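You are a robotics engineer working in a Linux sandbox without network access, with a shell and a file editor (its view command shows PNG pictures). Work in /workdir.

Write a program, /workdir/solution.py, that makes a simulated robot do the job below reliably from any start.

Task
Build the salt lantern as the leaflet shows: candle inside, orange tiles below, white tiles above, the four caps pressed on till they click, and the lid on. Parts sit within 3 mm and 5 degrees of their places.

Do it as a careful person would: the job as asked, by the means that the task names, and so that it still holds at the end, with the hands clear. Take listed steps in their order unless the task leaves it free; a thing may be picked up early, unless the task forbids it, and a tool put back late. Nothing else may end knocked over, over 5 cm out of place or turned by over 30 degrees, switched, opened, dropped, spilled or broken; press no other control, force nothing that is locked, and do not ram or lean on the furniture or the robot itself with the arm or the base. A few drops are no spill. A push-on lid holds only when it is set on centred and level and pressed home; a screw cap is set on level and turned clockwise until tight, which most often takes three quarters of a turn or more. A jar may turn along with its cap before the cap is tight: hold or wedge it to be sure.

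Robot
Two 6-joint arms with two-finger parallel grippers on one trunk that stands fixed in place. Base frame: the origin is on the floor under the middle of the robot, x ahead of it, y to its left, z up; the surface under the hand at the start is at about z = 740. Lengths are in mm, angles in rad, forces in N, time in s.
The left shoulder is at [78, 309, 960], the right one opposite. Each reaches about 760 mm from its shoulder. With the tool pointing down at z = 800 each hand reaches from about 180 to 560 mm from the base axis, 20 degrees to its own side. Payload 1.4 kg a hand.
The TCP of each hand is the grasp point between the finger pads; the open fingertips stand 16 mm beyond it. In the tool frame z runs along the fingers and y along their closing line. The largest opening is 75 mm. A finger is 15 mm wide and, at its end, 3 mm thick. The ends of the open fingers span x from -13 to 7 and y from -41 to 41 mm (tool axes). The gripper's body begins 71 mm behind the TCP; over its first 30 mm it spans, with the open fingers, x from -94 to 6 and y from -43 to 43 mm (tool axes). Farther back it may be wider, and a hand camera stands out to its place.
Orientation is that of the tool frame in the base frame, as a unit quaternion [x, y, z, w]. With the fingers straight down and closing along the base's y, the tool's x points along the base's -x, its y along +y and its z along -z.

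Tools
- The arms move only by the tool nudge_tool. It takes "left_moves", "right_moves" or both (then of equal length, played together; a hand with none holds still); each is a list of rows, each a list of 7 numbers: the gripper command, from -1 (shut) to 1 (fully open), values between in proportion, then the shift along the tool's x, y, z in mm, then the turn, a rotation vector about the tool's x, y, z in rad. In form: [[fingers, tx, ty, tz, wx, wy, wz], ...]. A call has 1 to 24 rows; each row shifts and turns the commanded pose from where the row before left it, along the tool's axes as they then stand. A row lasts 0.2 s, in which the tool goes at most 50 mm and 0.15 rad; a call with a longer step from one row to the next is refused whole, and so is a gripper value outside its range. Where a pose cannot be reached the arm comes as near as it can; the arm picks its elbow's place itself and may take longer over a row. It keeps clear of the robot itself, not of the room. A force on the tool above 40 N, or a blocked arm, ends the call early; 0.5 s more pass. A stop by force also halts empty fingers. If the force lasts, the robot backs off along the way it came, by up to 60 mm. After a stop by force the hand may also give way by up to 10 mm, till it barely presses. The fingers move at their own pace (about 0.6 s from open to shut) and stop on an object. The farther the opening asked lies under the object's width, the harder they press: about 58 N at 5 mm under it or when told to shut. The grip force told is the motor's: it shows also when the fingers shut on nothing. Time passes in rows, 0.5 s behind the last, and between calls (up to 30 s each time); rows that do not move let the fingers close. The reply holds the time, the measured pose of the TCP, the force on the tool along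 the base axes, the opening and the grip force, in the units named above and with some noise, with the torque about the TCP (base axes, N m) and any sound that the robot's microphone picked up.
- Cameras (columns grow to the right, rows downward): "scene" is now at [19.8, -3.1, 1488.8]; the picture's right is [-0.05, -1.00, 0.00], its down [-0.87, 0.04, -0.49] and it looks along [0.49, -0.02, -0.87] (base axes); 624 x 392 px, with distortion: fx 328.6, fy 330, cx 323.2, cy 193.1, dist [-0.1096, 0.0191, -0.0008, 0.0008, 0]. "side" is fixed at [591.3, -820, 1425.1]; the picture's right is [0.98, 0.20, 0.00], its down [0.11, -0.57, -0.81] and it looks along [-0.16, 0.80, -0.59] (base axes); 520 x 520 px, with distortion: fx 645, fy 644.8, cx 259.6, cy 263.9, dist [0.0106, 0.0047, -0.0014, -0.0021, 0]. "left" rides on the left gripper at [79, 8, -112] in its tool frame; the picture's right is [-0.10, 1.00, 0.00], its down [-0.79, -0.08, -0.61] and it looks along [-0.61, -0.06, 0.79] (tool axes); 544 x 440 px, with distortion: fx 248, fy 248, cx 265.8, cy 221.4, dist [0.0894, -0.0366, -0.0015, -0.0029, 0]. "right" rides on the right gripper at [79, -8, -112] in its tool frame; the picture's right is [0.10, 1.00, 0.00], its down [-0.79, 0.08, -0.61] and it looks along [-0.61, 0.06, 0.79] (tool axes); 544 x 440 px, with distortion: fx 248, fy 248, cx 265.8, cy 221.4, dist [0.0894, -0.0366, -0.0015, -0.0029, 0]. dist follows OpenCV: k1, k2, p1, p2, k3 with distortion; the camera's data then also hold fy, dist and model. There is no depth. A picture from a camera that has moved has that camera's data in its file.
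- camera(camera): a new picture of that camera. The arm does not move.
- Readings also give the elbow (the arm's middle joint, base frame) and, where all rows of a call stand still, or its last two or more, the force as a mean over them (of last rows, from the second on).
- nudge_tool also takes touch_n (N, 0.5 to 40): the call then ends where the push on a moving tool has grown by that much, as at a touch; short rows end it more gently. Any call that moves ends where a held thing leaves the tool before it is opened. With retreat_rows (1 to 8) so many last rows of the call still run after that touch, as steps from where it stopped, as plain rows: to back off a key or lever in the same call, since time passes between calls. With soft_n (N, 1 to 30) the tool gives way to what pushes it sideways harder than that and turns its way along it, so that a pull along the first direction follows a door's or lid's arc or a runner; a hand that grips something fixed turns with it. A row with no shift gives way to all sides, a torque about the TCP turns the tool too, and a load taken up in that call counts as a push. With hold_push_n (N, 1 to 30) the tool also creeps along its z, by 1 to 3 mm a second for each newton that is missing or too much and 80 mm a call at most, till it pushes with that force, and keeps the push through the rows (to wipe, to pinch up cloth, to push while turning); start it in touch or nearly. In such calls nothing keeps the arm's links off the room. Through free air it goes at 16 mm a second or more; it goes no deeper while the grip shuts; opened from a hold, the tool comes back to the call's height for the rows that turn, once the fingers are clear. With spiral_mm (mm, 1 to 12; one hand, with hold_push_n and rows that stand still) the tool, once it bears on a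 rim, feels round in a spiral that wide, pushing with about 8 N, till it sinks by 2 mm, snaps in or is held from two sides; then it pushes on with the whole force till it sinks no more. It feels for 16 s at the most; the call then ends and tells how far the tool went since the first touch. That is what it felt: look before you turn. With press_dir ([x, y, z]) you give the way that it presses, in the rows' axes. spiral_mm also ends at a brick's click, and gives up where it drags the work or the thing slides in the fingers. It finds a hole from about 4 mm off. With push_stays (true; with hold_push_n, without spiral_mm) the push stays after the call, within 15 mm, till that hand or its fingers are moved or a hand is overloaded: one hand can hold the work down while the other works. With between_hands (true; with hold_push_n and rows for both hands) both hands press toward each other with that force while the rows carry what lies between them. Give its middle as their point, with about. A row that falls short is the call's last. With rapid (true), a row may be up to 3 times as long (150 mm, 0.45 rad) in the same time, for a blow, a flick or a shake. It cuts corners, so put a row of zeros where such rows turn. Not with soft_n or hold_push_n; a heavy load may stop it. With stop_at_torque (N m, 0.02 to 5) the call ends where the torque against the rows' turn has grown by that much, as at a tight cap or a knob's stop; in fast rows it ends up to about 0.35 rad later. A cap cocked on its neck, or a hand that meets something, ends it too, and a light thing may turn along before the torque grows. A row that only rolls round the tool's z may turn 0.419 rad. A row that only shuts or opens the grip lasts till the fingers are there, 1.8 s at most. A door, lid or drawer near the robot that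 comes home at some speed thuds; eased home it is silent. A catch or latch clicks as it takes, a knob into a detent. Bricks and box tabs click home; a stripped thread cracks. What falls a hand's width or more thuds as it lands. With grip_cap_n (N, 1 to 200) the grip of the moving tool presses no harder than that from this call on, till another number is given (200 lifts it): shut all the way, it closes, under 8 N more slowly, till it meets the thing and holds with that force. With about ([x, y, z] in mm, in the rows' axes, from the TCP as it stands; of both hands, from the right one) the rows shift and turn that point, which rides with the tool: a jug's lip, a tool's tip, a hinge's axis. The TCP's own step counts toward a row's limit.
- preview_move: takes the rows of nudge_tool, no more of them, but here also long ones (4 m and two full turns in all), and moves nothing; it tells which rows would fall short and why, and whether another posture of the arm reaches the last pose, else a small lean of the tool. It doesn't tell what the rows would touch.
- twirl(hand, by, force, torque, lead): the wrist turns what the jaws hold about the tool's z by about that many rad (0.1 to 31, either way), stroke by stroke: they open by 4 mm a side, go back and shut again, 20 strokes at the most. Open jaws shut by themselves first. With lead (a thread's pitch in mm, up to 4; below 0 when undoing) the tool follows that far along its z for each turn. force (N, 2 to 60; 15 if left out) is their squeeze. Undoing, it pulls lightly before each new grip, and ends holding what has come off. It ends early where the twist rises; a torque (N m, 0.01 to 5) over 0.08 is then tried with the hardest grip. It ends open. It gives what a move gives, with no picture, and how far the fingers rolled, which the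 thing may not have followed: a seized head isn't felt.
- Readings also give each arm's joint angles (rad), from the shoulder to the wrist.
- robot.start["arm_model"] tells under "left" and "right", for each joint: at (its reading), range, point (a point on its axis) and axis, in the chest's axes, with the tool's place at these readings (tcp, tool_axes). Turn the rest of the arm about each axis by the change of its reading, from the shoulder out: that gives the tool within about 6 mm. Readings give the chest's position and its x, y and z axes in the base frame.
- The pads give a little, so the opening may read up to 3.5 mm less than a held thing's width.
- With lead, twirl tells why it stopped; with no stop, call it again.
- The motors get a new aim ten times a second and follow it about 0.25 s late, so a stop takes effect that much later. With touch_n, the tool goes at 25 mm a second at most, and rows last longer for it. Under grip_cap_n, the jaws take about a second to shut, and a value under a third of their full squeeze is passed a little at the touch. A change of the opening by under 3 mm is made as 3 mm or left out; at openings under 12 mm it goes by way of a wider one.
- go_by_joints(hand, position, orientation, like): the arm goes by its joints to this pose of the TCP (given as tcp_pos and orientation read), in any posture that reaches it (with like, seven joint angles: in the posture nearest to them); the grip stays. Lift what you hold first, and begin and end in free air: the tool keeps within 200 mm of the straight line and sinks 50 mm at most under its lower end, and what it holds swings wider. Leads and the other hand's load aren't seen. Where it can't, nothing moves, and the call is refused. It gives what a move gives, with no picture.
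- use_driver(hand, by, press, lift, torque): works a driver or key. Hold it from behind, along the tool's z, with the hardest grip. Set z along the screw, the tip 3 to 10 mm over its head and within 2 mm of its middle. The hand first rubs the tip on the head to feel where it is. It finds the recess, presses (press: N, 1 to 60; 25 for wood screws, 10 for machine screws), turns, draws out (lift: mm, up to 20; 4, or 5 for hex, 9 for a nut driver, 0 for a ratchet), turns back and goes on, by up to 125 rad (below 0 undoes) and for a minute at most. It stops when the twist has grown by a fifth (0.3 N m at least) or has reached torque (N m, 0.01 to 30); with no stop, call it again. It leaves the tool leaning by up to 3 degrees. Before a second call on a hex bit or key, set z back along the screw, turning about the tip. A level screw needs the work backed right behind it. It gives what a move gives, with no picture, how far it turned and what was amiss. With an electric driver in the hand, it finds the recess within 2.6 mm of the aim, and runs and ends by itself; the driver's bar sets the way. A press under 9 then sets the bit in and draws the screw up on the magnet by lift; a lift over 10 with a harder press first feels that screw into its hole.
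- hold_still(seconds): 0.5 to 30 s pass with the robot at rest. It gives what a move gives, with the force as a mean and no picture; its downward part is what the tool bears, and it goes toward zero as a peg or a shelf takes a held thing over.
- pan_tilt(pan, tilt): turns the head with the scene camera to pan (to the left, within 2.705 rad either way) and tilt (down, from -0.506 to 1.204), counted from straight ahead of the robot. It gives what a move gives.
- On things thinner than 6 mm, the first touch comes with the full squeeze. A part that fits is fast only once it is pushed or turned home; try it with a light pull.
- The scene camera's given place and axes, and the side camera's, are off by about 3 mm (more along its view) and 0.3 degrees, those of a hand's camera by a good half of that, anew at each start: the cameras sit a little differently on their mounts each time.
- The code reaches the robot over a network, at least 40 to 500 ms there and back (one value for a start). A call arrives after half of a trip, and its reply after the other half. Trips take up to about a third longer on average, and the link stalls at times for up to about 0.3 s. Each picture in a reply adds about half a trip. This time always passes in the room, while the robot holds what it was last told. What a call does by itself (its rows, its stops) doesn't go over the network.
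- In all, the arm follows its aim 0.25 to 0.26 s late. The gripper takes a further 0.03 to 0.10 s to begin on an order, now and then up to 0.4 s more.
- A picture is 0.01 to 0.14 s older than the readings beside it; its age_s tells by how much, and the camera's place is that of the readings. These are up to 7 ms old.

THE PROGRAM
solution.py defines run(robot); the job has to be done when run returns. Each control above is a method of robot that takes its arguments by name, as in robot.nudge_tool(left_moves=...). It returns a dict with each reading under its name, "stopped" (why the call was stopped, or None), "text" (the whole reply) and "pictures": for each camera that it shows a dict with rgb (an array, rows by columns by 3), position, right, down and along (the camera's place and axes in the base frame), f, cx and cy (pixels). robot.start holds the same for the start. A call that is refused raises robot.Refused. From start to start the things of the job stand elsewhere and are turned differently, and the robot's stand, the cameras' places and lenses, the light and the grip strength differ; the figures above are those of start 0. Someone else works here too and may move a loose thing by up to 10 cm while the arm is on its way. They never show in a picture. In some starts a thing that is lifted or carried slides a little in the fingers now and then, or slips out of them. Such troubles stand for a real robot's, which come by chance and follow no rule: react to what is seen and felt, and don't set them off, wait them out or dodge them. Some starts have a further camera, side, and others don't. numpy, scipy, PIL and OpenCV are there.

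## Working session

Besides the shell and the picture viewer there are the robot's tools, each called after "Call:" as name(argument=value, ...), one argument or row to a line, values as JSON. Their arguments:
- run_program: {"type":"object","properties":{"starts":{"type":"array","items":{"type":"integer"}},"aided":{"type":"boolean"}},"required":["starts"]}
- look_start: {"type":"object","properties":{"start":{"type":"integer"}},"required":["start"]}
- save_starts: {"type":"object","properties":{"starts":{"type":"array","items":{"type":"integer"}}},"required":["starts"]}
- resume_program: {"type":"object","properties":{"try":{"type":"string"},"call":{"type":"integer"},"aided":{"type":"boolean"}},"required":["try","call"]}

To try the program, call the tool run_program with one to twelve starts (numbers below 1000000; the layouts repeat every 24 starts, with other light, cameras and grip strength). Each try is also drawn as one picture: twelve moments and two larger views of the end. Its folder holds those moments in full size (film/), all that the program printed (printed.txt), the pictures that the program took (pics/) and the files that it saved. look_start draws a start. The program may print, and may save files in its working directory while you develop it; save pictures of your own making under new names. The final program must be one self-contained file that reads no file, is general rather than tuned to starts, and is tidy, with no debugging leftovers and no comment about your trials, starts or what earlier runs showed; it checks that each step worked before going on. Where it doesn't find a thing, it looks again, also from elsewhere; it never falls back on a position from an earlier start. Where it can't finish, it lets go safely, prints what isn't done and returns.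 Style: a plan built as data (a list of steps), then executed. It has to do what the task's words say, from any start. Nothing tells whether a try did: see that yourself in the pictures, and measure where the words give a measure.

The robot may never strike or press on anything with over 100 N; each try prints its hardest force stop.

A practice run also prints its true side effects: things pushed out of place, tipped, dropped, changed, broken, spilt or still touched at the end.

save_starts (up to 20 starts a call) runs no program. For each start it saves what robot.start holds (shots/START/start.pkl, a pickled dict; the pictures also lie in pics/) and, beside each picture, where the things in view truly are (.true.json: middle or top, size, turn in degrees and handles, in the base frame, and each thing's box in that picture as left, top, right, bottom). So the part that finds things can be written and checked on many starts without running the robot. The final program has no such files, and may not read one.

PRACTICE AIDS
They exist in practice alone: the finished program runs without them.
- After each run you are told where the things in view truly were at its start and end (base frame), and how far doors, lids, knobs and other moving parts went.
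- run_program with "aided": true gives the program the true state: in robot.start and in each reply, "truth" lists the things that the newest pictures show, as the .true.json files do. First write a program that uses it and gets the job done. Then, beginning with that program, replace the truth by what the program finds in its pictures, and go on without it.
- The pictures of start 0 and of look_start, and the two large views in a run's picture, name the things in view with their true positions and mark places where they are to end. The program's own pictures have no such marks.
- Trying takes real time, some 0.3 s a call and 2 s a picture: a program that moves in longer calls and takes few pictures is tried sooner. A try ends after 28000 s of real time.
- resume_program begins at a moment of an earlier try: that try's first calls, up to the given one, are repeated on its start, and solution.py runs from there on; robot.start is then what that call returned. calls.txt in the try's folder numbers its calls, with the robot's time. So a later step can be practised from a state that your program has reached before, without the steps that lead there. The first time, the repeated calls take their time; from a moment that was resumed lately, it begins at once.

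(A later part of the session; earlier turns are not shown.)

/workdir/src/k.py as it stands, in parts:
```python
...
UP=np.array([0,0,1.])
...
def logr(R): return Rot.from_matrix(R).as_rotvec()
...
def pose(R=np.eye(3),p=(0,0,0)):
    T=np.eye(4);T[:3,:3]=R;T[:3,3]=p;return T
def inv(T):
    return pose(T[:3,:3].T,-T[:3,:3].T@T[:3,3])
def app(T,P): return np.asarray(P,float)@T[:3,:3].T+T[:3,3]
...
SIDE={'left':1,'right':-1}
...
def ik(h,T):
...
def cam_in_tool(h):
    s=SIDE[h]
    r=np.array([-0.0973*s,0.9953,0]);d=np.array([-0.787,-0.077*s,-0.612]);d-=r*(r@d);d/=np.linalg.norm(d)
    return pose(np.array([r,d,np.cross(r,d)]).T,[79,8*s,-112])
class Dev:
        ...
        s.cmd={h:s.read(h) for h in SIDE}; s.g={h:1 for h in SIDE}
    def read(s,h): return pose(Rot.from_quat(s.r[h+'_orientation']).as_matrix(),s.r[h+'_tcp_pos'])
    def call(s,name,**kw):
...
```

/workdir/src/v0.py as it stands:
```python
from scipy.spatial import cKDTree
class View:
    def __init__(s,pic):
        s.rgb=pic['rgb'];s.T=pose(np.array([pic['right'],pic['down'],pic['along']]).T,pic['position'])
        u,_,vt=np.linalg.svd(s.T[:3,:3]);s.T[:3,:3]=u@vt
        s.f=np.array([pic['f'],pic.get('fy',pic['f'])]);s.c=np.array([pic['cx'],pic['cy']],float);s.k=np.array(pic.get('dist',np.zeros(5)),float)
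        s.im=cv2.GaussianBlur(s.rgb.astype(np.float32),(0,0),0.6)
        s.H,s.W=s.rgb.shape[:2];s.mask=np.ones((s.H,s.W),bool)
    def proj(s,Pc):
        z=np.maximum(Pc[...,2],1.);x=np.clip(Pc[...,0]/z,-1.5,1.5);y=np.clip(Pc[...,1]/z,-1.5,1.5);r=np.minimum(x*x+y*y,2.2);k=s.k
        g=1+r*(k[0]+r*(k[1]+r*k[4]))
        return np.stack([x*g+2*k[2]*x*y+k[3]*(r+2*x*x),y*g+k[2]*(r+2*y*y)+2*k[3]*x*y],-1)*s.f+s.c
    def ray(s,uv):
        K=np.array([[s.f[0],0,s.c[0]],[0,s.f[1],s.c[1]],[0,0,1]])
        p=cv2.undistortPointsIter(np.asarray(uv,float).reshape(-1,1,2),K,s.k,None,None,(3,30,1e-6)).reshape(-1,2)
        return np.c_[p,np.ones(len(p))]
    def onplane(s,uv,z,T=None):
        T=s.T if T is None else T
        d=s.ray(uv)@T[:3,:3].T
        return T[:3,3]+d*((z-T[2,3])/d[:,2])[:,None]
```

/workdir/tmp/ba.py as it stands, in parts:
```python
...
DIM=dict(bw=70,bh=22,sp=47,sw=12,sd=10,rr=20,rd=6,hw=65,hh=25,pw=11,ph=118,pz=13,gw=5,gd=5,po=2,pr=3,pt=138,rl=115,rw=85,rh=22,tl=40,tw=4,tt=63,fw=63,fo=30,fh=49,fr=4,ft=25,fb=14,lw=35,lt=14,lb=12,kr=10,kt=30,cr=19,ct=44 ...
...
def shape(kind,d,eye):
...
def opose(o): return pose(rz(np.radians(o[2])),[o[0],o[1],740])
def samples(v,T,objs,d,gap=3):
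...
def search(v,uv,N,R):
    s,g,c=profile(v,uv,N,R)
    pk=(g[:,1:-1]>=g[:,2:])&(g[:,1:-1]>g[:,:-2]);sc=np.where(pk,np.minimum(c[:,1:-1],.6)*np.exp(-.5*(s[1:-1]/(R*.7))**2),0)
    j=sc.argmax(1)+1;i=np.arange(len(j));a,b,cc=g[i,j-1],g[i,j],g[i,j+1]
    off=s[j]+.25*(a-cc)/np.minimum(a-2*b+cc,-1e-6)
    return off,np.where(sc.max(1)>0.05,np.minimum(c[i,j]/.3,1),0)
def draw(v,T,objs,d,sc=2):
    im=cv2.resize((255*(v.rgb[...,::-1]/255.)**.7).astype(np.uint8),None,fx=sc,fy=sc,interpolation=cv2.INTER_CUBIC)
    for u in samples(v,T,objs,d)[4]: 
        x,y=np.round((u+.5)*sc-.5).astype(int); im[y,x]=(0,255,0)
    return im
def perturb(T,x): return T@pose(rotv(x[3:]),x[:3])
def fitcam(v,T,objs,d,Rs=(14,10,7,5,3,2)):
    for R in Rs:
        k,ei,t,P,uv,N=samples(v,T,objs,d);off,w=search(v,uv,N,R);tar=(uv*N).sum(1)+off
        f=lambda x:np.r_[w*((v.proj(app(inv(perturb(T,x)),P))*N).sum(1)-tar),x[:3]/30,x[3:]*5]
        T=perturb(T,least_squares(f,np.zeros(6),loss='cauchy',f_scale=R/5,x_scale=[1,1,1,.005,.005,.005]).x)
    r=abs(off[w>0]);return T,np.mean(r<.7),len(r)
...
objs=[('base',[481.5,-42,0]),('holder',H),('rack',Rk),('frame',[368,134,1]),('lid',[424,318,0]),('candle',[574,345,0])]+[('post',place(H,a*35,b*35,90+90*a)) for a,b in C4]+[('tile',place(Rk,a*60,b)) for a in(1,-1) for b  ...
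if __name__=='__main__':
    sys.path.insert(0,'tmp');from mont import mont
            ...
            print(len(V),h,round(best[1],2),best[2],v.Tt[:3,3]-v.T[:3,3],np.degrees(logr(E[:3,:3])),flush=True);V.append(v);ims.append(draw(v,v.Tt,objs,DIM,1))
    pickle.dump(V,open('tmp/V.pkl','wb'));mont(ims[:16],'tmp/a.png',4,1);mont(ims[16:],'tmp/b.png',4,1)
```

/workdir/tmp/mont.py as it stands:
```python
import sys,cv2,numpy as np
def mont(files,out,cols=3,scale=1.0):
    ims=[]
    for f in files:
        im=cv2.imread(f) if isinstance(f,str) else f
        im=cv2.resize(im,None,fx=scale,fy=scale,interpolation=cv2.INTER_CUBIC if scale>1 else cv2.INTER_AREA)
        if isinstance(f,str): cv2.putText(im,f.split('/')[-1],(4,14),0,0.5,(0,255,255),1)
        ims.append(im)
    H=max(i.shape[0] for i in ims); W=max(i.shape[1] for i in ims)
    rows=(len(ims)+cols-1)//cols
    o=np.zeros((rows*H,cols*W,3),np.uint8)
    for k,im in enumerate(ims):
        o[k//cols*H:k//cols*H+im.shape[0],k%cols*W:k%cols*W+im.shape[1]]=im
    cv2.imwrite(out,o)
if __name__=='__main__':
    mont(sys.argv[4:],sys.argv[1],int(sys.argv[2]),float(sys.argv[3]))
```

```bash
cd /workdir; cat > tmp/ba2.py <<'E'
exec(open('tmp/ba.py').read().split("if __name__")[0])
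sys.path.insert(0,'tmp');from mont import mont
V=pickle.load(open('tmp/V.pkl','rb'))
objs+=[('cap',[241,-141,0])]
v=V[-1]
for p in v.onplane((np.array([[818,592],[155,759],[396,659]])+.5)/3-.5+[100,150],748,v.Tt): objs.append(('cap',[p[0],p[1],0]))
d=dict(DIM);objs=[(k,np.array(o,float)) for k,o in objs]
fixed=['pz','lb']
keys=[k for k in d if k not in fixed];nk=len(keys);no=len(objs);o0=[o.copy() for k,o in objs]
for it,R in enumerate((4,4,3,3,2.5,2,2,2,1.5,1.5)):
    n=nk+3*no+6*len(V);A=np.zeros((n,n));b=np.zeros(n);tot=[]
    if it in(3,6):
        for v in V:
            if v.h in SIDE and v.q<.7:
                c=[fitcam(v,v.Tt,objs,d,(5,3,2))]+[fitcam(v,v.T@(inv(u.T)@u.Tt),objs,d,(10,7,5,3,2)) for u in V if u.h==v.h and u.q>.7 and np.linalg.norm(u.T[:3,3]-v.T[:3,3])<170][:4]
                v.Tt=max(c,key=lambda x:x[1])[0]
    for vi,v in enumerate(V):
        T=v.Tt;k,ei,t,P,uv,N=samples(v,T,objs,d);off,w=search(v,uv,N,R);v.q=np.mean(abs(off[w>0])<.6);tot+=list(off[w>0])
        w=w/np.sqrt(1+(off/(R/5))**2)/.4*(v.q>.6 or 0.05)
        G=np.stack([((v.proj(app(inv(T),P+e*.01))-uv)*N).sum(1)/.01 for e in np.eye(3)],1)
        J=np.zeros((len(P),n))
        for j in range(6):
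            x=np.zeros(6);x[j]=1e-4;J[:,nk+3*no+6*vi+j]=((v.proj(app(inv(perturb(T,x)),P))-uv)*N).sum(1)/1e-4
        for oi,(kind,o) in enumerate(objs):
            m=k==oi
            if not m.any(): continue
            To=opose(o);eye=app(inv(To),T[:3,3]);J[m,nk+3*oi]=G[m,0];J[m,nk+3*oi+1]=G[m,1]
            if kind not in('cap','candle'): J[m,nk+3*oi+2]=(np.cross(UP,P[m]-To[:3,3])*G[m]).sum(1)*np.pi/180
            E0=shape(kind,d,eye)[0]
            for j,key in enumerate(keys):
                if key[0]!={'base':key[0] if key in('bw','bh','sp','sw','sd','rr','rd') else '','holder':'h','rack':'r' if key in('rl','rw','rh') else '','post':key[0] if key[0] in 'pg' else '','tile':'t','frame':'f','lid':key[0] if key[0] in 'lk' else '','candle':'c','cap':'q'}[kind]: continue
                dE=(shape(kind,{**d,key:d[key]+.01},eye)[0]-E0)/.01
                dP=dE[ei[m],0]*(1-t[m,None])+dE[ei[m],1]*t[m,None];J[m,j]=((dP@To[:3,:3].T)*G[m]).sum(1)
        J*=w[:,None];A+=J.T@J;b+=J.T@(w*off)
    pr=np.r_[np.full(nk,.3),np.full(3*no,.3),np.tile([.01,.01,.01,10,10,10],len(V))]
    for oi in list(range(3,19)):
        for j in (0,1): A[nk+3*oi+j,nk+3*oi+j]+=3000;b[nk+3*oi+j]+=3000*(o0[oi][j]-objs[oi][1][j])*1 if it<0 else 0
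    A0=A.copy()
    for oi in list(range(3,19)):
        for j in (0,1): A[nk+3*oi+j,nk+3*oi+j]-=3000-10;b[nk+3*oi+j]+=10*(o0[oi][j]-objs[oi][1][j])
    for key,val in(('ft',25),('tt',63),('pt',138)):
        j=keys.index(key);A[j,j]+=20;b[j]+=20*(val-d[key])
    x=np.linalg.solve(A+np.diag(pr),b)
    for j,key in enumerate(keys): d[key]+=x[j]
    objs=[(kind,o+x[nk+3*i:nk+3*i+3]) for i,(kind,o) in enumerate(objs)]
    for vi,v in enumerate(V): v.Tt=perturb(v.Tt,x[nk+3*no+6*vi:][:6])
    print(it,np.median(np.abs(tot)),np.array([v.q for v in V]),flush=True)
print({k:round(float(x),2) for k,x in d.items()})
for o,p in zip(objs,o0): print(o,o[1]-p)
for i,v in enumerate(V):
    E=inv(v.T)@v.Tt;print(i,v.h,round(v.q,2),v.Tt[:3,3]-v.T[:3,3],np.degrees(logr(E[:3,:3])))
pickle.dump((V,objs,d),open('tmp/V2.pkl','wb'))
mont([draw(V[i],V[i].Tt,objs,d,2)[:600] for i in(4,10,16,17,19,22)],'tmp/a.png',2,1)
E
time python3 tmp/ba2.py
```

```text
0 0.6247923448681831 [0.51 0.5  0.54 0.55 0.5  0.45 0.56 0.49 0.48 0.48 0.46 0.44 0.25 0.51 0.61 0.47 0.52 0.45 0.53 0.63 0.58 0.53 0.49 0.45 0.5  0.33 0.37 0.47 0.47 0.3  0.39 0.61 0.69]
1 0.5075351973064244 [0.69 0.4  0.71 0.69 0.59 0.41 0.53 0.63 0.7  0.49 0.49 0.48 0.29 0.49 0.76 0.55 0.6  0.62 0.6  0.86 0.64 0.61 0.62 0.51 0.55 0.34 0.37 0.63 0.41 0.27 0.4  0.65 0.81]
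2 0.3935151472687721 [0.76 0.41 0.8  0.76 0.68 0.46 0.53 0.69 0.81 0.53 0.54 0.52 0.35 0.6  0.85 0.64 0.67 0.71 0.8  0.98 0.66 0.8  0.76 0.74 0.54 0.37 0.39 0.74 0.37 0.32 0.45 0.71 0.85]
3 0.2970280945301056 [0.77 0.51 0.81 0.81 0.72 0.72 0.58 0.73 0.85 0.54 0.61 0.62 0.51 0.7  0.85 0.7  0.72 0.78 0.87 0.97 0.81 0.82 0.81 0.81 0.63 0.52 0.75 0.75 0.75 0.7  0.62 0.73 0.84]
4 0.271450512111187 [0.77 0.51 0.81 0.81 0.73 0.74 0.61 0.74 0.85 0.56 0.66 0.66 0.55 0.75 0.86 0.73 0.77 0.81 0.87 0.98 0.85 0.85 0.84 0.83 0.67 0.58 0.8  0.76 0.81 0.75 0.72 0.75 0.86]
5 0.25534798949956894 [0.8  0.54 0.82 0.82 0.75 0.74 0.65 0.73 0.87 0.59 0.68 0.72 0.59 0.78 0.9  0.78 0.81 0.82 0.88 0.96 0.88 0.87 0.85 0.84 0.7  0.61 0.82 0.78 0.83 0.76 0.73 0.77 0.87]
6 0.2525292634963989 [0.8  0.62 0.81 0.81 0.75 0.74 0.67 0.75 0.87 0.56 0.66 0.72 0.61 0.78 0.89 0.8  0.82 0.82 0.88 0.95 0.88 0.89 0.86 0.86 0.72 0.62 0.82 0.79 0.81 0.78 0.75 0.78 0.87]
7 0.24480293691158295 [0.8  0.61 0.81 0.8  0.74 0.75 0.69 0.77 0.86 0.55 0.67 0.72 0.68 0.79 0.88 0.8  0.83 0.82 0.88 0.94 0.86 0.9  0.88 0.86 0.75 0.67 0.83 0.81 0.8  0.81 0.75 0.8  0.88]
8 0.22747650742530823 [0.86 0.67 0.83 0.81 0.79 0.78 0.7  0.83 0.88 0.6  0.74 0.77 0.75 0.81 0.89 0.85 0.89 0.84 0.88 0.96 0.9  0.93 0.9  0.89 0.8  0.75 0.86 0.82 0.81 0.86 0.76 0.82 0.89]
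9 0.22035036981105804 [0.84 0.65 0.83 0.8  0.77 0.79 0.68 0.84 0.87 0.6  0.75 0.76 0.8  0.81 0.89 0.84 0.88 0.84 0.88 0.94 0.86 0.93 0.9  0.9  0.83 0.78 0.86 0.84 0.78 0.87 0.76 0.84 0.9 ]
{'bw': 70.18, 'bh': 25.41, 'sp': 47.28, 'sw': 11.5, 'sd': 11.36, 'rr': 19.89, 'rd': 7.21, 'hw': 64.92, 'hh': 28.32, 'pw': 10.8, 'ph': 116.61, 'pz': 13.0, 'gw': 4.52, 'gd': 4.89, 'po': 1.93, 'pr': 2.93, 'pt': 137.85, 'rl': 114.79, 'rw': 84.86, 'rh': 24.05, 'tl': 39.81, 'tw': 3.64, 'tt': 62.11, 'fw': 62.92, 'fo': 30.02, 'fh': 48.97, 'fr': 4.09, 'ft': 24.34, 'fb': 13.44, 'lw': 35.13, 'lt': 7.89, 'lb': 12.0, 'kr': 10.04, 'kt': 27.58, 'cr': 19.08, 'ct': 42.63, 'qr': 8.94, 'qs': 11.23, 'qt': 16.39, 'qr2': 3.99, 'ld': 22.59, 'ldr': 2.54}
('base', array([480.59, -45.7 ,  -0.1 ])) [-0.91 -3.7  -0.1 ]
('holder', array([534.86, 153.29,   4.6 ])) [-0.14 -0.21 -0.4 ]
('rack', array([ 497.53, -286.13,    5.08])) [ 0.13  0.07 -0.12]
('frame', array([367.82, 134.1 ,   0.64])) [-0.18  0.1  -0.36]
('lid', array([423.8 , 318.44,   0.46])) [-0.2   0.44  0.46]
('candle', array([574.46, 345.08,   0.  ])) [0.46 0.08 0.  ]
('post', array([566.81, 191.23, 185.18])) [-0.01 -0.19  0.18]
('post', array([497.13, 185.53,   4.72])) [ 0.05  0.21 -0.28]
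('post', array([502.73, 115.68,   4.75])) [-0.45  0.1  -0.25]
('post', array([572.55, 121.35, 184.61])) [-0.37 -0.34 -0.39]
('tile', array([ 562.39, -340.72,    4.97])) [-0.2  -0.2  -0.23]
('tile', array([ 558.78, -300.99,    4.9 ])) [-0.18 -0.31 -0.3 ]
('tile', array([ 555.37, -261.06,    4.98])) [ 0.03 -0.21 -0.22]
('tile', array([ 551.93, -221.15,    5.09])) [ 0.21 -0.14 -0.11]
('tile', array([ 443.23, -351.29,    5.03])) [ 0.14  0.1  -0.17]
('tile', array([ 439.58, -311.47,    5.04])) [ 0.12  0.08 -0.16]
('tile', array([ 435.91, -271.61,    5.04])) [ 0.08  0.11 -0.16]
('tile', array([ 432.4 , -231.65,    5.18])) [ 0.2   0.23 -0.02]
('cap', array([ 241.3 , -141.05,    0.  ])) [ 0.3  -0.05  0.  ]
('cap', array([615.77, -75.55,   0.  ])) [-1.07  2.82  0.  ]
('cap', array([ 322.74, -248.  ,    0.  ])) [-1.7   3.19  0.  ]
('cap', array([ 417.28, -165.55,    0.  ])) [-0.73  1.33  0.  ]
0 left 0.84 [4.18 0.99 2.18] [ 1.22  0.2  -0.96]
1 left 0.65 [ 0.74 -0.78 -1.04] [ 0.64  0.12 -0.63]
2 left 0.83 [1.67 0.93 1.46] [ 1.23 -0.32 -0.68]
3 left 0.8 [1.52 0.88 1.22] [ 1.28 -0.36 -0.66]
4 left 0.77 [1.63 1.33 0.86] [ 1.   -0.13 -1.26]
5 left 0.79 [-2.75  1.    0.19] [-0.77  0.32 -1.5 ]
6 left 0.68 [-2.65  2.18  2.56] [ 0.3   0.71 -1.58]
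7 left 0.84 [ 0.4   1.96 -0.46] [ 0.15 -0.01 -2.  ]
8 left 0.87 [-0.1   0.36  1.41] [ 1.74  0.08 -0.53]
9 left 0.6 [ 1.98 -4.13 -0.5 ] [ 1.6  -0.2  -0.36]
10 left 0.75 [ 2.66  3.88 -0.76] [ 1.23 -0.07 -1.07]
11 left 0.76 [ 3.84  1.26 -1.32] [1.46 0.89 0.25]
12 left 0.8 [ 4.11  8.03 -2.5 ] [ 1.37 -0.54  0.23]
13 left 0.81 [ 3.22  3.46 -3.4 ] [1.19 0.29 0.69]
14 left 0.89 [ 2.88  1.16 -0.4 ] [1.31 0.46 0.08]
15 left 0.84 [4.8  0.98 1.66] [ 1.11  0.26 -0.8 ]
16 left 0.88 [3.18 1.63 1.71] [ 1.2   0.53 -0.37]
17 left 0.84 [ 1.53 -1.1   2.58] [ 0.84 -0.39 -1.38]
18 left 0.88 [ 3.6  -0.06  1.52] [ 0.44 -0.4  -1.71]
19 left 0.94 [ 1.15 -1.58  2.35] [ 0.99 -0.25 -1.34]
20 left 0.86 [ 3.85 -1.56  0.62] [-0.31 -0.9  -1.76]
21 right 0.93 [  0.49 -10.12  -0.46] [-0.61  3.18 -0.59]
22 right 0.9 [-0.14 -9.86  0.65] [-0.5   3.13 -0.85]
23 right 0.9 [-0.27 -9.5  -0.09] [-0.43  3.23 -0.88]
24 right 0.83 [ 4.12 -6.84 -0.19] [-0.14  2.67 -1.62]
25 right 0.78 [ 0.14 -8.74 -1.1 ] [ 0.37  2.46 -1.34]
26 right 0.86 [ 8.71  1.   -1.77] [-1.31  2.41 -2.12]
27 right 0.84 [ 7.16 -7.85 -2.47] [-0.68  2.79 -1.39]
28 right 0.78 [ 0.38 -9.92 -0.79] [ 0.54  3.23 -1.24]
29 right 0.87 [-0.47 -7.11  0.8 ] [-0.18  3.12 -1.04]
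30 right 0.76 [-0.14 -7.73  0.06] [-0.4   3.07 -1.04]
31 scene 0.84 [ 3.61 -3.61 -1.52] [-0.4  -0.14  0.03]
32 side 0.9 [ 1.    0.1  -4.52] [ 0.18 -0.14 -0.02]
real	0m31.505s
user	0m42.948s
sys	0m0.551s
```

View /workdir/tmp/a.png

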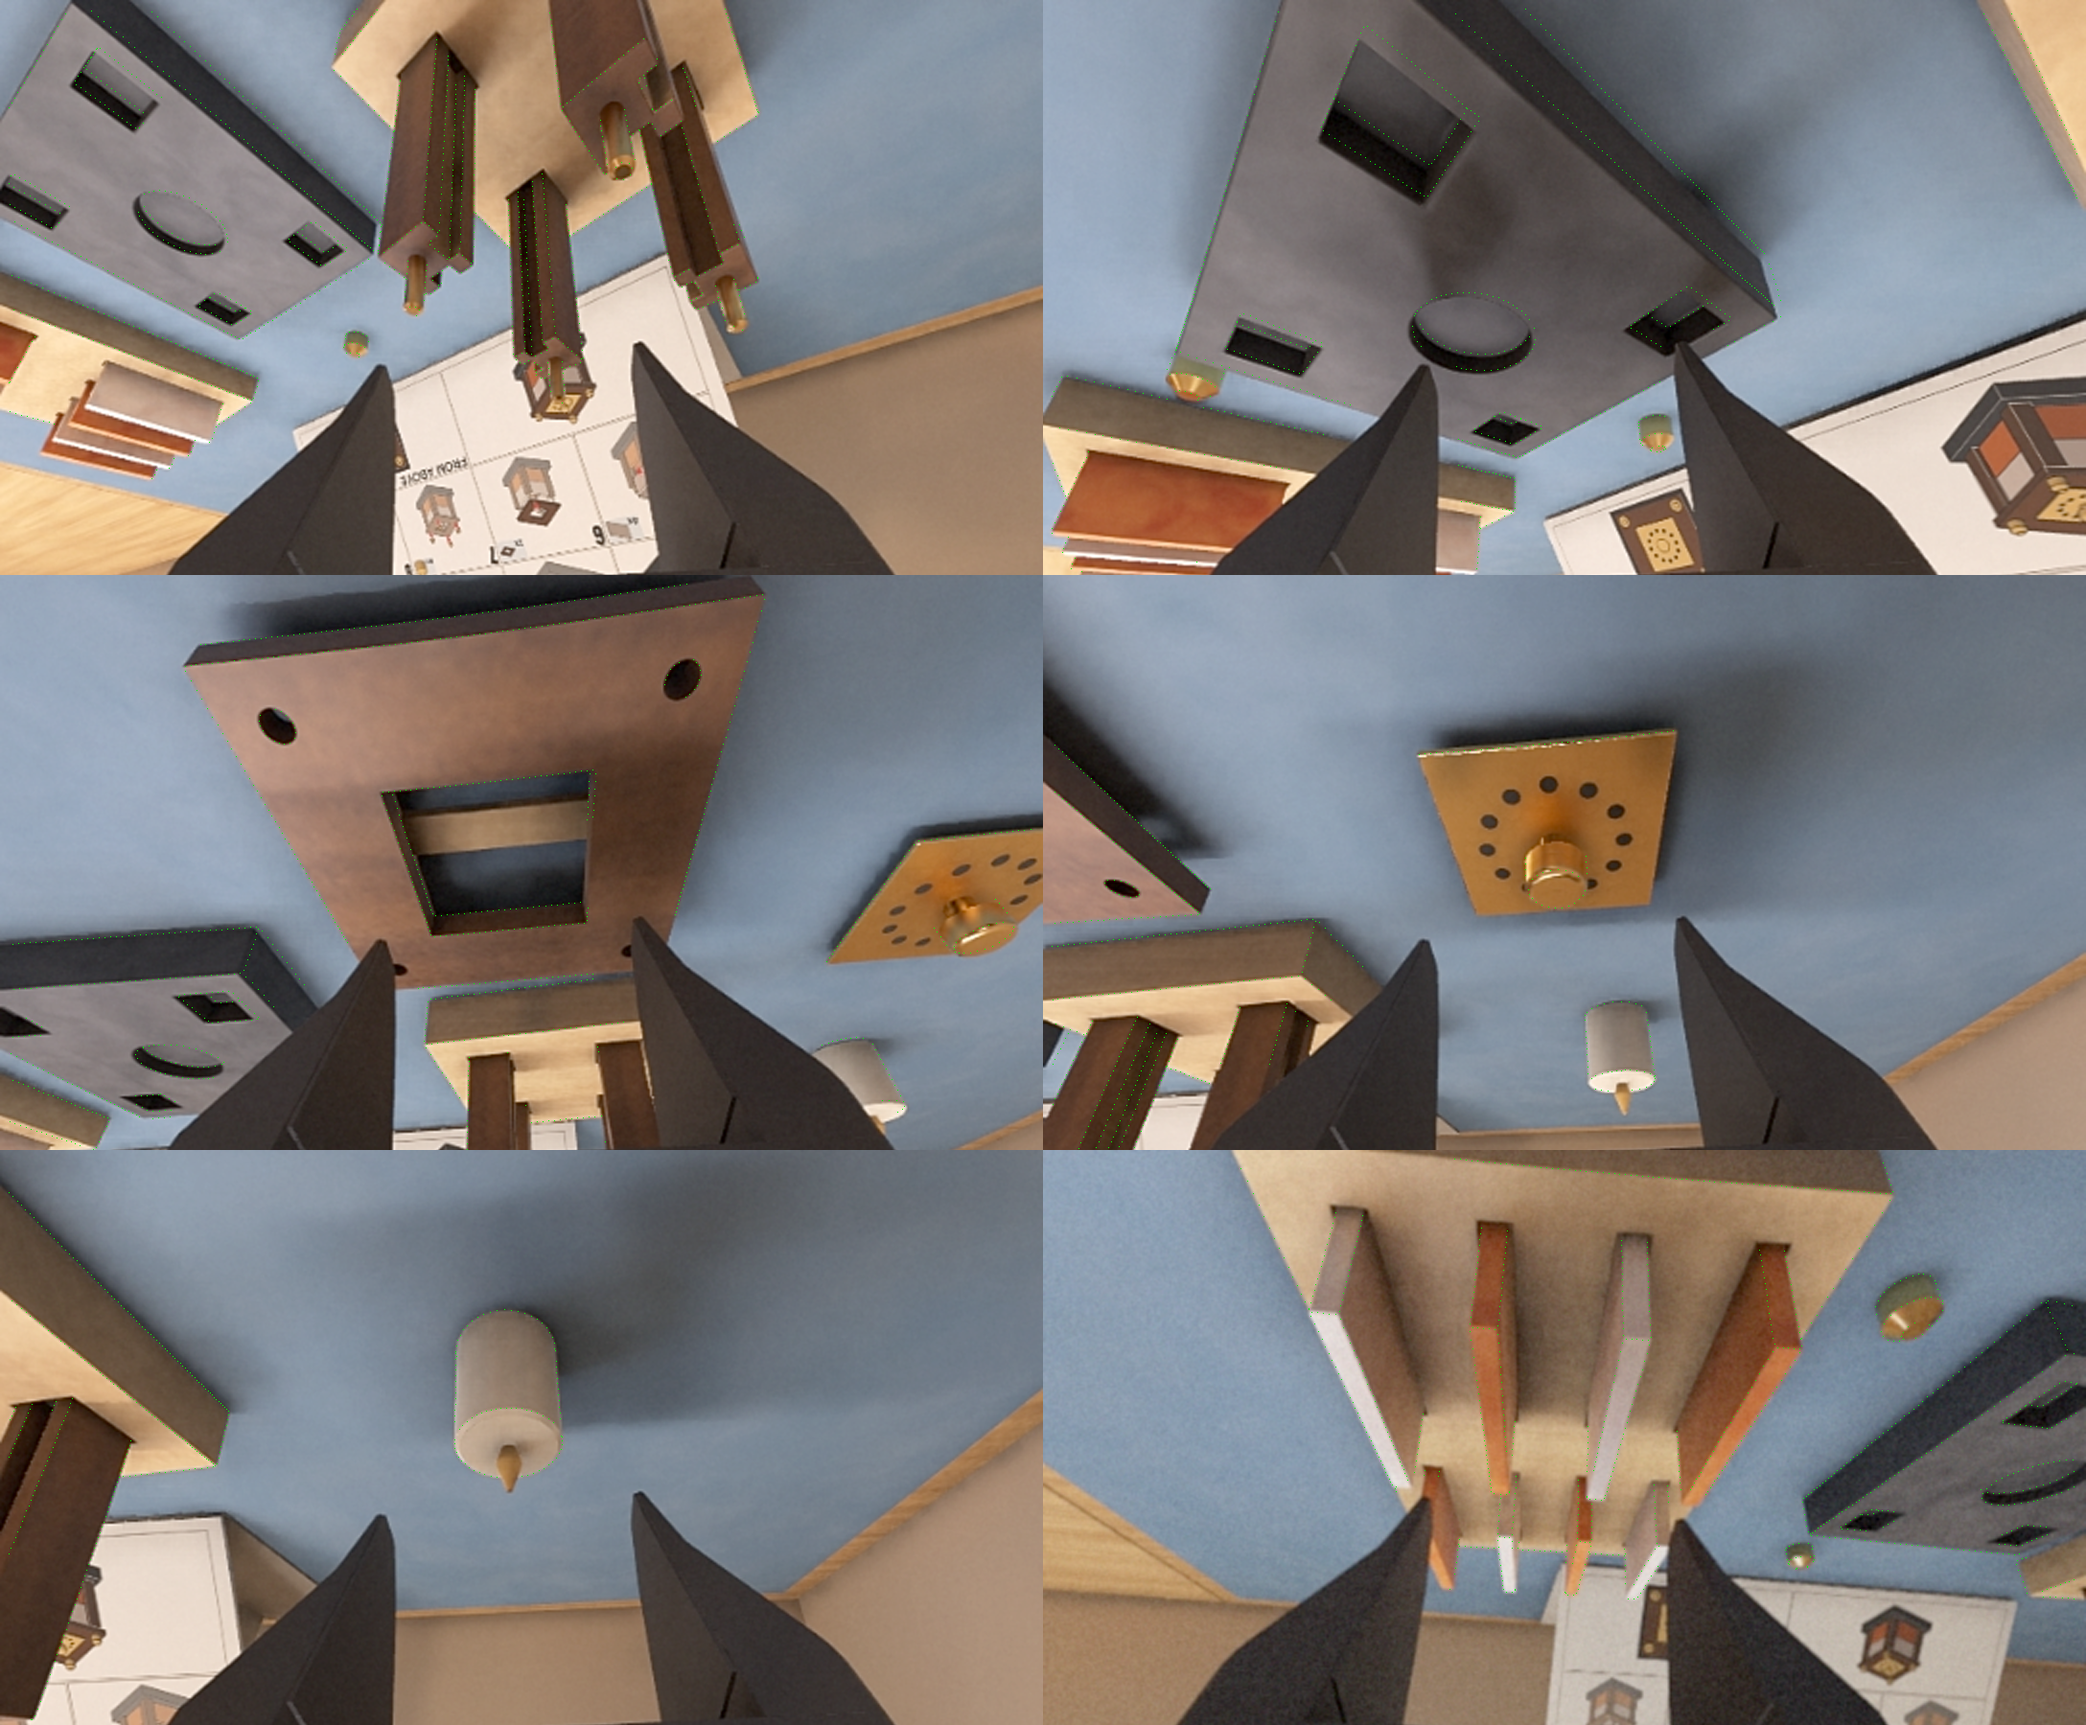

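```bash
cd /workdir; cat > tmp/ba3.py <<'E'
src=open('tmp/ba2.py').read()
head,rest=src.split("V=pickle.load(open('tmp/V.pkl','rb'))")
exec(head)
V,objs,d=pickle.load(open('tmp/V2.pkl','rb'))
d.update(bw=70,bh=25,sp=47,sd=12)
rng=np.random.default_rng(0)
for i,v in enumerate(V):
    if v.h not in SIDE: continue
    c=[fitcam(v,v.Tt,objs,d,(3,2,2))]
    if c[0][1]<.85:
        c+=[fitcam(v,v.T@(inv(u.T)@u.Tt),objs,d,(10,7,5,3,2,2)) for u in sorted([u for u in V if u.h==v.h and u.q>.8],key=lambda u:np.linalg.norm(u.T[:3,:3]-v.T[:3,:3]))[:7]]
    b=max(c,key=lambda x:x[1]);v.Tt=b[0];v.q=b[1]
objs_=objs;d_=d
rest=rest[rest.index("d=dict(DIM)"):].replace("d=dict(DIM);","").replace("(4,4,3,3,2.5,2,2,2,1.5,1.5)","(2.5,2,2,1.5,1.5)").replace('V2.pkl','V3.pkl').replace("it in(3,6)","False")
exec(rest)
for i,v in enumerate(V):
    if v.h in SIDE:
        h=v.h;Tr=pose(Rot.from_quat(v.last[h+'_orientation']).as_matrix(),v.last[h+'_tcp_pos']);X=inv(Tr)@v.T
        Tt=v.Tt@inv(X);q=ik(h,Tr);print(i,h,round(v.q,2),np.degrees(q).round(),np.degrees(ik(h,Tt)-q),Tt[:3,3]-Tr[:3,3],np.degrees(logr(Tt[:3,:3]@Tr[:3,:3].T)))
E
time python3 tmp/ba3.py | cut -c1-700 | grep -v "^[0-9]* \(left\|right\) [0-9.]* \[[^]]*\] \[[^]]*\]$"
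```

```text
0 0.24653376638889313 [0.7  0.61 0.79 0.79 0.67 0.73 0.68 0.75 0.77 0.7  0.67 0.72 0.72 0.72 0.86 0.76 0.82 0.82 0.87 0.95 0.87 0.9  0.86 0.9  0.81 0.72 0.83 0.77 0.8  0.86 0.73 0.81 0.89]
1 0.19889390468597412 [0.81 0.8  0.76 0.79 0.7  0.81 0.75 0.84 0.78 0.79 0.81 0.79 0.87 0.78 0.91 0.82 0.85 0.82 0.87 0.99 0.94 0.91 0.88 0.91 0.87 0.8  0.86 0.8  0.83 0.88 0.79 0.85 0.91]
2 0.1789221465587616 [0.91 0.87 0.79 0.79 0.84 0.88 0.83 0.9  0.74 0.78 0.79 0.8  0.87 0.79 0.94 0.9  0.89 0.84 0.88 0.98 0.95 0.9  0.88 0.9  0.88 0.83 0.87 0.81 0.8  0.88 0.81 0.85 0.92]
3 0.15984638035297394 [0.93 0.91 0.89 0.8  0.91 0.9  0.9  0.92 0.84 0.84 0.87 0.79 0.9  0.88 0.94 0.94 0.91 0.84 0.88 0.99 0.97 0.92 0.88 0.9  0.91 0.84 0.86 0.82 0.79 0.89 0.83 0.88 0.93]
4 0.14986741542816162 [0.93 0.92 0.89 0.8  0.9  0.9  0.91 0.93 0.91 0.86 0.9  0.8  0.91 0.92 0.94 0.95 0.91 0.86 0.87 0.98 0.97 0.92 0.88 0.9  0.91 0.85 0.86 0.82 0.82 0.89 0.84 0.88 0.93]
{'bw': 69.75, 'bh': 25.72, 'sp': 46.98, 'sw': 11.55, 'sd': 11.67, 'rr': 19.92, 'rd': 7.59, 'hw': 64.97, 'hh': 27.53, 'pw': 10.81, 'ph': 115.72, 'pz': 13.0, 'gw': 4.51, 'gd': 4.87, 'po': 1.95, 'pr': 2.94, 'pt': 137.1, 'rl': 114.82, 'rw': 84.89, 'rh': 23.72, 'tl': 39.88, 'tw': 3.63, 'tt': 61.77, 'fw': 63.02, 'fo': 30.06, 'fh': 49.05, 'fr': 4.1, 'ft': 23.44, 'fb': 12.52, 'lw': 34.91, 'lt': 6.08, 'lb': 12.0, 'kr': 10.11, 'kt': 27.03, 'cr': 19.07, 'ct': 42.01, 'qr': 8.97, 'qs': 10.57, 'qt': 15.71, 'qr2': 3.96, 'ld': 22.59, 'ldr': 2.54}
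('base', array([479.91, -47.39,  -0.  ])) [-0.68 -1.68  0.1 ]
('holder', array([534.89, 153.49,   4.59])) [ 0.03  0.2  -0.01]
('rack', array([ 497.52, -286.27,    5.08])) [-0.01 -0.14 -0.01]
('frame', array([367.73, 134.13,   0.67])) [-0.09  0.03  0.04]
('lid', array([423.77, 318.54,   0.45])) [-0.03  0.09 -0.02]
('candle', array([574.23, 345.1 ,   0.  ])) [-0.23  0.02  0.  ]
('post', array([566.96, 191.45, 185.22])) [0.15 0.22 0.04]
('post', array([497.15, 185.78,   4.73])) [0.02 0.25 0.01]
('post', array([502.8 , 115.85,   4.71])) [ 0.07  0.16 -0.04]
('post', array([572.69, 121.47, 184.59])) [ 0.14  0.12 -0.02]
('tile', array([ 562.38, -340.86,    4.91])) [-0.01 -0.14 -0.06]
('tile', array([ 558.93, -301.09,    4.93])) [ 0.15 -0.1   0.02]
('tile', array([ 555.4 , -261.19,    4.99])) [ 0.02 -0.13  0.01]
('tile', array([ 551.97, -221.33,    5.01])) [ 0.04 -0.18 -0.08]
('tile', array([ 443.14, -351.37,    4.96])) [-0.09 -0.08 -0.06]
('tile', array([ 439.51, -311.57,    5.02])) [-0.07 -0.1  -0.02]
('tile', array([ 435.88, -271.76,    5.04])) [-0.03 -0.15  0.01]
('tile', array([ 432.39, -231.86,    5.18])) [-0.01 -0.21  0.  ]
('cap', array([ 241.26, -140.87,    0.  ])) [-0.04  0.18  0.  ]
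('cap', array([615.81, -75.53,   0.  ])) [0.04 0.02 0.  ]
('cap', array([ 322.9 , -248.23,    0.  ])) [ 0.16 -0.23  0.  ]
('cap', array([ 417.52, -165.62,    0.  ])) [ 0.24 -0.06  0.  ]
31 scene 0.88 [ 4.24 -4.57 -0.46] [-0.5  -0.18 -0.01]
32 side 0.93 [ 1.25  0.63 -3.74] [ 0.09 -0.16  0.  ]
0 left 0.93 [21. 29. 78. 63. 93. 21.] [-0.75  1.22 -1.68  1.39 -0.9   0.19] [ 1.96  1.93 -0.63] [-0.53  1.2   0.8 ]
1 left 0.92 [21. 31. 76. 54. 96. 19.] [-0.44  1.27 -1.86  1.64 -0.99  0.2 ] [ 0.85  0.14 -1.18] [-0.58  1.31  0.33]
2 left 0.89 [ 20.  31.  79.  41. 100.  18.] [-0.45  1.04 -1.5   1.49 -1.1   0.08] [ 0.33  0.49 -2.08] [-0.61  1.3   0.01]
3 left 0.8 [ 18.  37.  71.  38. 100.  15.] [-0.42  1.14 -1.79  1.73 -1.14  0.14] [ 0.36  0.4  -2.43] [-0.66  1.32 -0.09]
4 left 0.9 [20. 37. 70. 49. 86. -9.] [-0.57  1.17 -1.71  1.68 -0.89  0.31] [ 0.35  2.07 -1.97] [-0.5   1.41  0.49]
5 left 0.9 [  9.  46.  53.  72.  51. -77.] [-0.39  0.65 -1.26  1.65 -0.99  0.4 ] [-2.17  0.95  1.3 ] [-0.8   1.44  0.55]
6 left 0.91 [ 11.  49.  52.  66.  41. -74.] [-0.65  0.78 -1.48  1.84 -0.9   0.36] [-0.91  3.68  1.23] [-0.67  1.56  0.69]
7 left 0.93 [ 25.  43.  67.  44.  46. -55.] [-0.53  0.38 -0.38  1.33 -0.75  0.26] [-1.87  4.01 -1.73] [-0.06  1.69  0.38]
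8 left 0.91 [36. 35. 77. 28. 84. -7.] [-0.54  0.81 -0.86  1.44 -0.71  0.06] [ 0.04  3.63 -4.64] [0.34 1.47 0.14]
9 left 0.86 [36. 45. 80. 20. 85. -7.] [-0.67  0.74 -0.86  1.38 -0.81 -0.  ] [ 0.51  4.59 -4.02] [0.2  1.42 0.22]
10 left 0.9 [37. 56. 64. 35. 86. -7.] [-0.76  1.02 -1.3   1.5  -0.78  0.1 ] [ 1.22  5.12 -3.9 ] [0.12 1.43 0.53]
11 left 0.8 [ 42.  52.  69.  32. 113.  37.] [-0.92  1.14 -1.42  1.41 -0.89 -0.31] [ 3.22  5.78 -5.05] [0.34 1.37 0.27]
12 left 0.91 [ 46.  47.  71.  28. 121.  37.] [-0.85  1.03 -1.04  1.11 -0.99 -0.39] [ 3.15  4.97 -6.15] [0.47 1.36 0.02]
13 left 0.92 [ 51.  40.  84.  25. 123.  41.] [-0.86  0.82 -0.51  0.77 -0.85 -0.46] [ 2.9   5.42 -6.17] [0.68 1.24 0.09]
14 left 0.94 [ 43.  35.  70.  60. 104.  41.] [-0.54  1.14 -1.23  1.29 -0.58  0.03] [ 1.09  2.47 -3.36] [0.39 1.27 0.43]
15 left 0.95 [26. 33. 96. 51. 90. 26.] [-0.76  1.07 -1.42  1.21 -0.66  0.09] [ 2.45  1.88 -0.5 ] [-0.23  1.06  0.85]
16 left 0.91 [ 30.  22. 119.  22. 100.  28.] [-0.99  0.67 -0.79  0.96 -0.83 -0.13] [ 1.36  3.49 -1.31] [-0.24  1.13  0.62]
17 left 0.86 [ -3.  21. 125.   9.  89.  -2.] [-0.3   0.59 -1.06  1.38 -1.18  0.66] [ 0.22 -1.98 -0.31] [-1.39  0.85  0.41]
18 left 0.87 [-3. 39. 93. 47. 90. -3.] [-0.52  1.08 -1.78  1.35 -1.31  0.59] [ 2.64 -0.82  0.08] [-1.34  0.59  1.1 ]
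19 left 0.98 [-6. 39. 88. 23. 87. -5.] [-0.21  0.98 -1.77  1.88 -1.15  0.67] [ 0.57 -1.94 -1.07] [-1.44  0.98  0.23]
20 left 0.97 [-26.   9.  95.  76.  90. -25.] [-0.17  1.11 -1.31  0.83 -1.78  0.65] [ 4.03 -3.39  0.  ] [-1.88 -0.19  0.84]
21 right 0.92 [ 1. 23. 93. 54. 90.  1.] [-1.   -0.36  0.54 -0.65 -2.28 -3.4 ] [ 0.41 -2.42 -0.04] [ 1.66 -0.52  2.74]
22 right 0.88 [  2.  13. 124.  14.  91.   2.] [-1.07 -0.44  0.44 -0.35 -2.47 -3.51] [-0.48 -2.47  0.97] [ 0.4  -0.38  3.2 ]
23 right 0.9 [ 1. 34. 90. 26. 91.  1.] [-0.69 -0.39  0.72 -0.61 -2.3  -3.31] [-0.82 -1.78  0.14] [ 0.31 -0.32  3.32]
24 right 0.91 [29. 29. 90. 26. 89. -1.] [-0.72 -0.37  0.92 -0.72 -1.85 -3.43] [ 0.43 -3.68 -1.16] [-0.31 -0.47  3.15]
25 right 0.85 [ 33.  37.  94.  19. 108.  28.] [-0.78 -0.39  1.26 -1.24 -1.89 -3.55] [-0.67 -4.65 -2.63] [-0.45  0.51  3.11]
26 right 0.86 [ 24.  44.  77.  41.  54. -60.] [-0.4   0.02  0.25 -0.19 -1.46 -3.41] [1.78 0.29 0.44] [ 1.25 -1.61  2.66]
27 right 0.82 [ 30.  46.  84.  21.  82. -13.] [-0.83 -0.08  0.65 -0.62 -1.84 -3.56] [ 2.01 -4.26 -1.52] [ 0.22 -0.55  3.14]
28 right 0.82 [ 26.  52.  64.  27. 106.  21.] [-0.4  -0.64  1.84 -1.54 -1.85 -3.46] [-1.67 -2.17 -2.99] [-0.76  0.25  3.38]
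29 right 0.89 [ 16.  -4. 126.  38.  95.  15.] [-0.61 -0.55  0.53 -0.5  -1.98 -3.38] [-0.97 -0.    0.19] [ 0.75 -0.06  3.24]
30 right 0.84 [ 16.  11. 140.   9.  95.  15.] [-0.74 -0.46  0.58 -0.7  -1.99 -3.47] [-0.49 -0.6   0.38] [ 0.75 -0.13  3.19]
real	0m35.883s
user	0m40.931s
sys	0m0.592s
```

```bash
cd /workdir; python3 - <<'E'
import sys;sys.path.insert(0,'src');sys.path.insert(0,'tmp')
exec(open('src/k.py').read());exec(open('src/v0.py').read())
from mont import mont
np.set_printoptions(precision=2,suppress=True)
ims=[]
for i in range(12):
    S=pickle.load(open(f'shots/{i}/start.pkl','rb'))
    for h in SIDE:
        v=View(S['pictures'][h]);Tr=pose(Rot.from_quat(S[h+'_orientation']).as_matrix(),S[h+'_tcp_pos']);X=inv(Tr)@v.T
        print(i,h,X[:3,3],np.degrees(logr(cam_in_tool(h)[:3,:3].T@X[:3,:3])),S[h+'_gripper_width'])
        im=v.rgb[160:230,175:360,::-1].copy();im[::10,::10]=(0,255,0)
        if h=='left': ims.append(im)
mont(ims,'tmp/a.png',3,3.3)
E
```

```text
0 left [  79.85    9.15 -111.39] [-0.08 -0.02 -0.  ] 74.9
0 right [  79.5    -7.09 -112.42] [-0.06  0.12  0.02] 74.9
1 left [  79.79    9.23 -111.56] [ 0.03 -0.01 -0.05] 75.0
1 right [  79.43   -6.97 -112.46] [-0.01  0.06 -0.04] 75.0
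2 left [  80.45    9.15 -111.57] [-0.08  0.1   0.05] 75.0
2 right [  79.1    -6.68 -112.5 ] [-0.    0.11  0.04] 75.0
3 left [  79.82    9.16 -111.62] [-0.02 -0.01  0.1 ] 75.0
3 right [  79.56   -6.96 -112.42] [ 0.01 -0.05 -0.01] 75.0
4 left [  80.05    9.5  -111.85] [ 0.03 -0.12 -0.07] 75.1
4 right [  79.59   -6.76 -112.51] [ 0.02 -0.   -0.09] 75.1
5 left [  80.14    9.55 -111.5 ] [ 0.14 -0.12 -0.01] 75.0
5 right [  79.39   -7.02 -112.13] [ 0.18 -0.07 -0.01] 75.0
6 left [  80.11    9.18 -111.65] [ 0.06  0.03 -0.15] 75.0
6 right [  79.61   -6.83 -112.16] [ 0.05  0.09 -0.09] 75.0
7 left [  80.01    9.43 -111.33] [ 0.01 -0.1  -0.06] 75.0
7 right [  79.74   -7.09 -112.26] [0.09 0.04 0.05] 75.0
8 left [  79.89    9.26 -111.34] [ 0.04 -0.11  0.12] 74.9
8 right [  79.72   -7.   -112.3 ] [ 0.01 -0.06  0.06] 74.9
9 left [  80.01    9.12 -111.63] [-0.07 -0.05 -0.07] 75.0
9 right [  79.52   -7.12 -112.3 ] [-0.01 -0.01 -0.17] 75.0
10 left [  79.78    9.55 -111.53] [-0.01 -0.16 -0.1 ] 74.9
10 right [  79.26   -7.06 -112.52] [ 0.11 -0.06 -0.1 ] 74.9
11 left [  80.16    9.63 -111.41] [-0.   -0.17  0.02] 75.0
11 right [  79.5    -6.89 -112.09] [-0.03 -0.06 -0.03] 75.0
```

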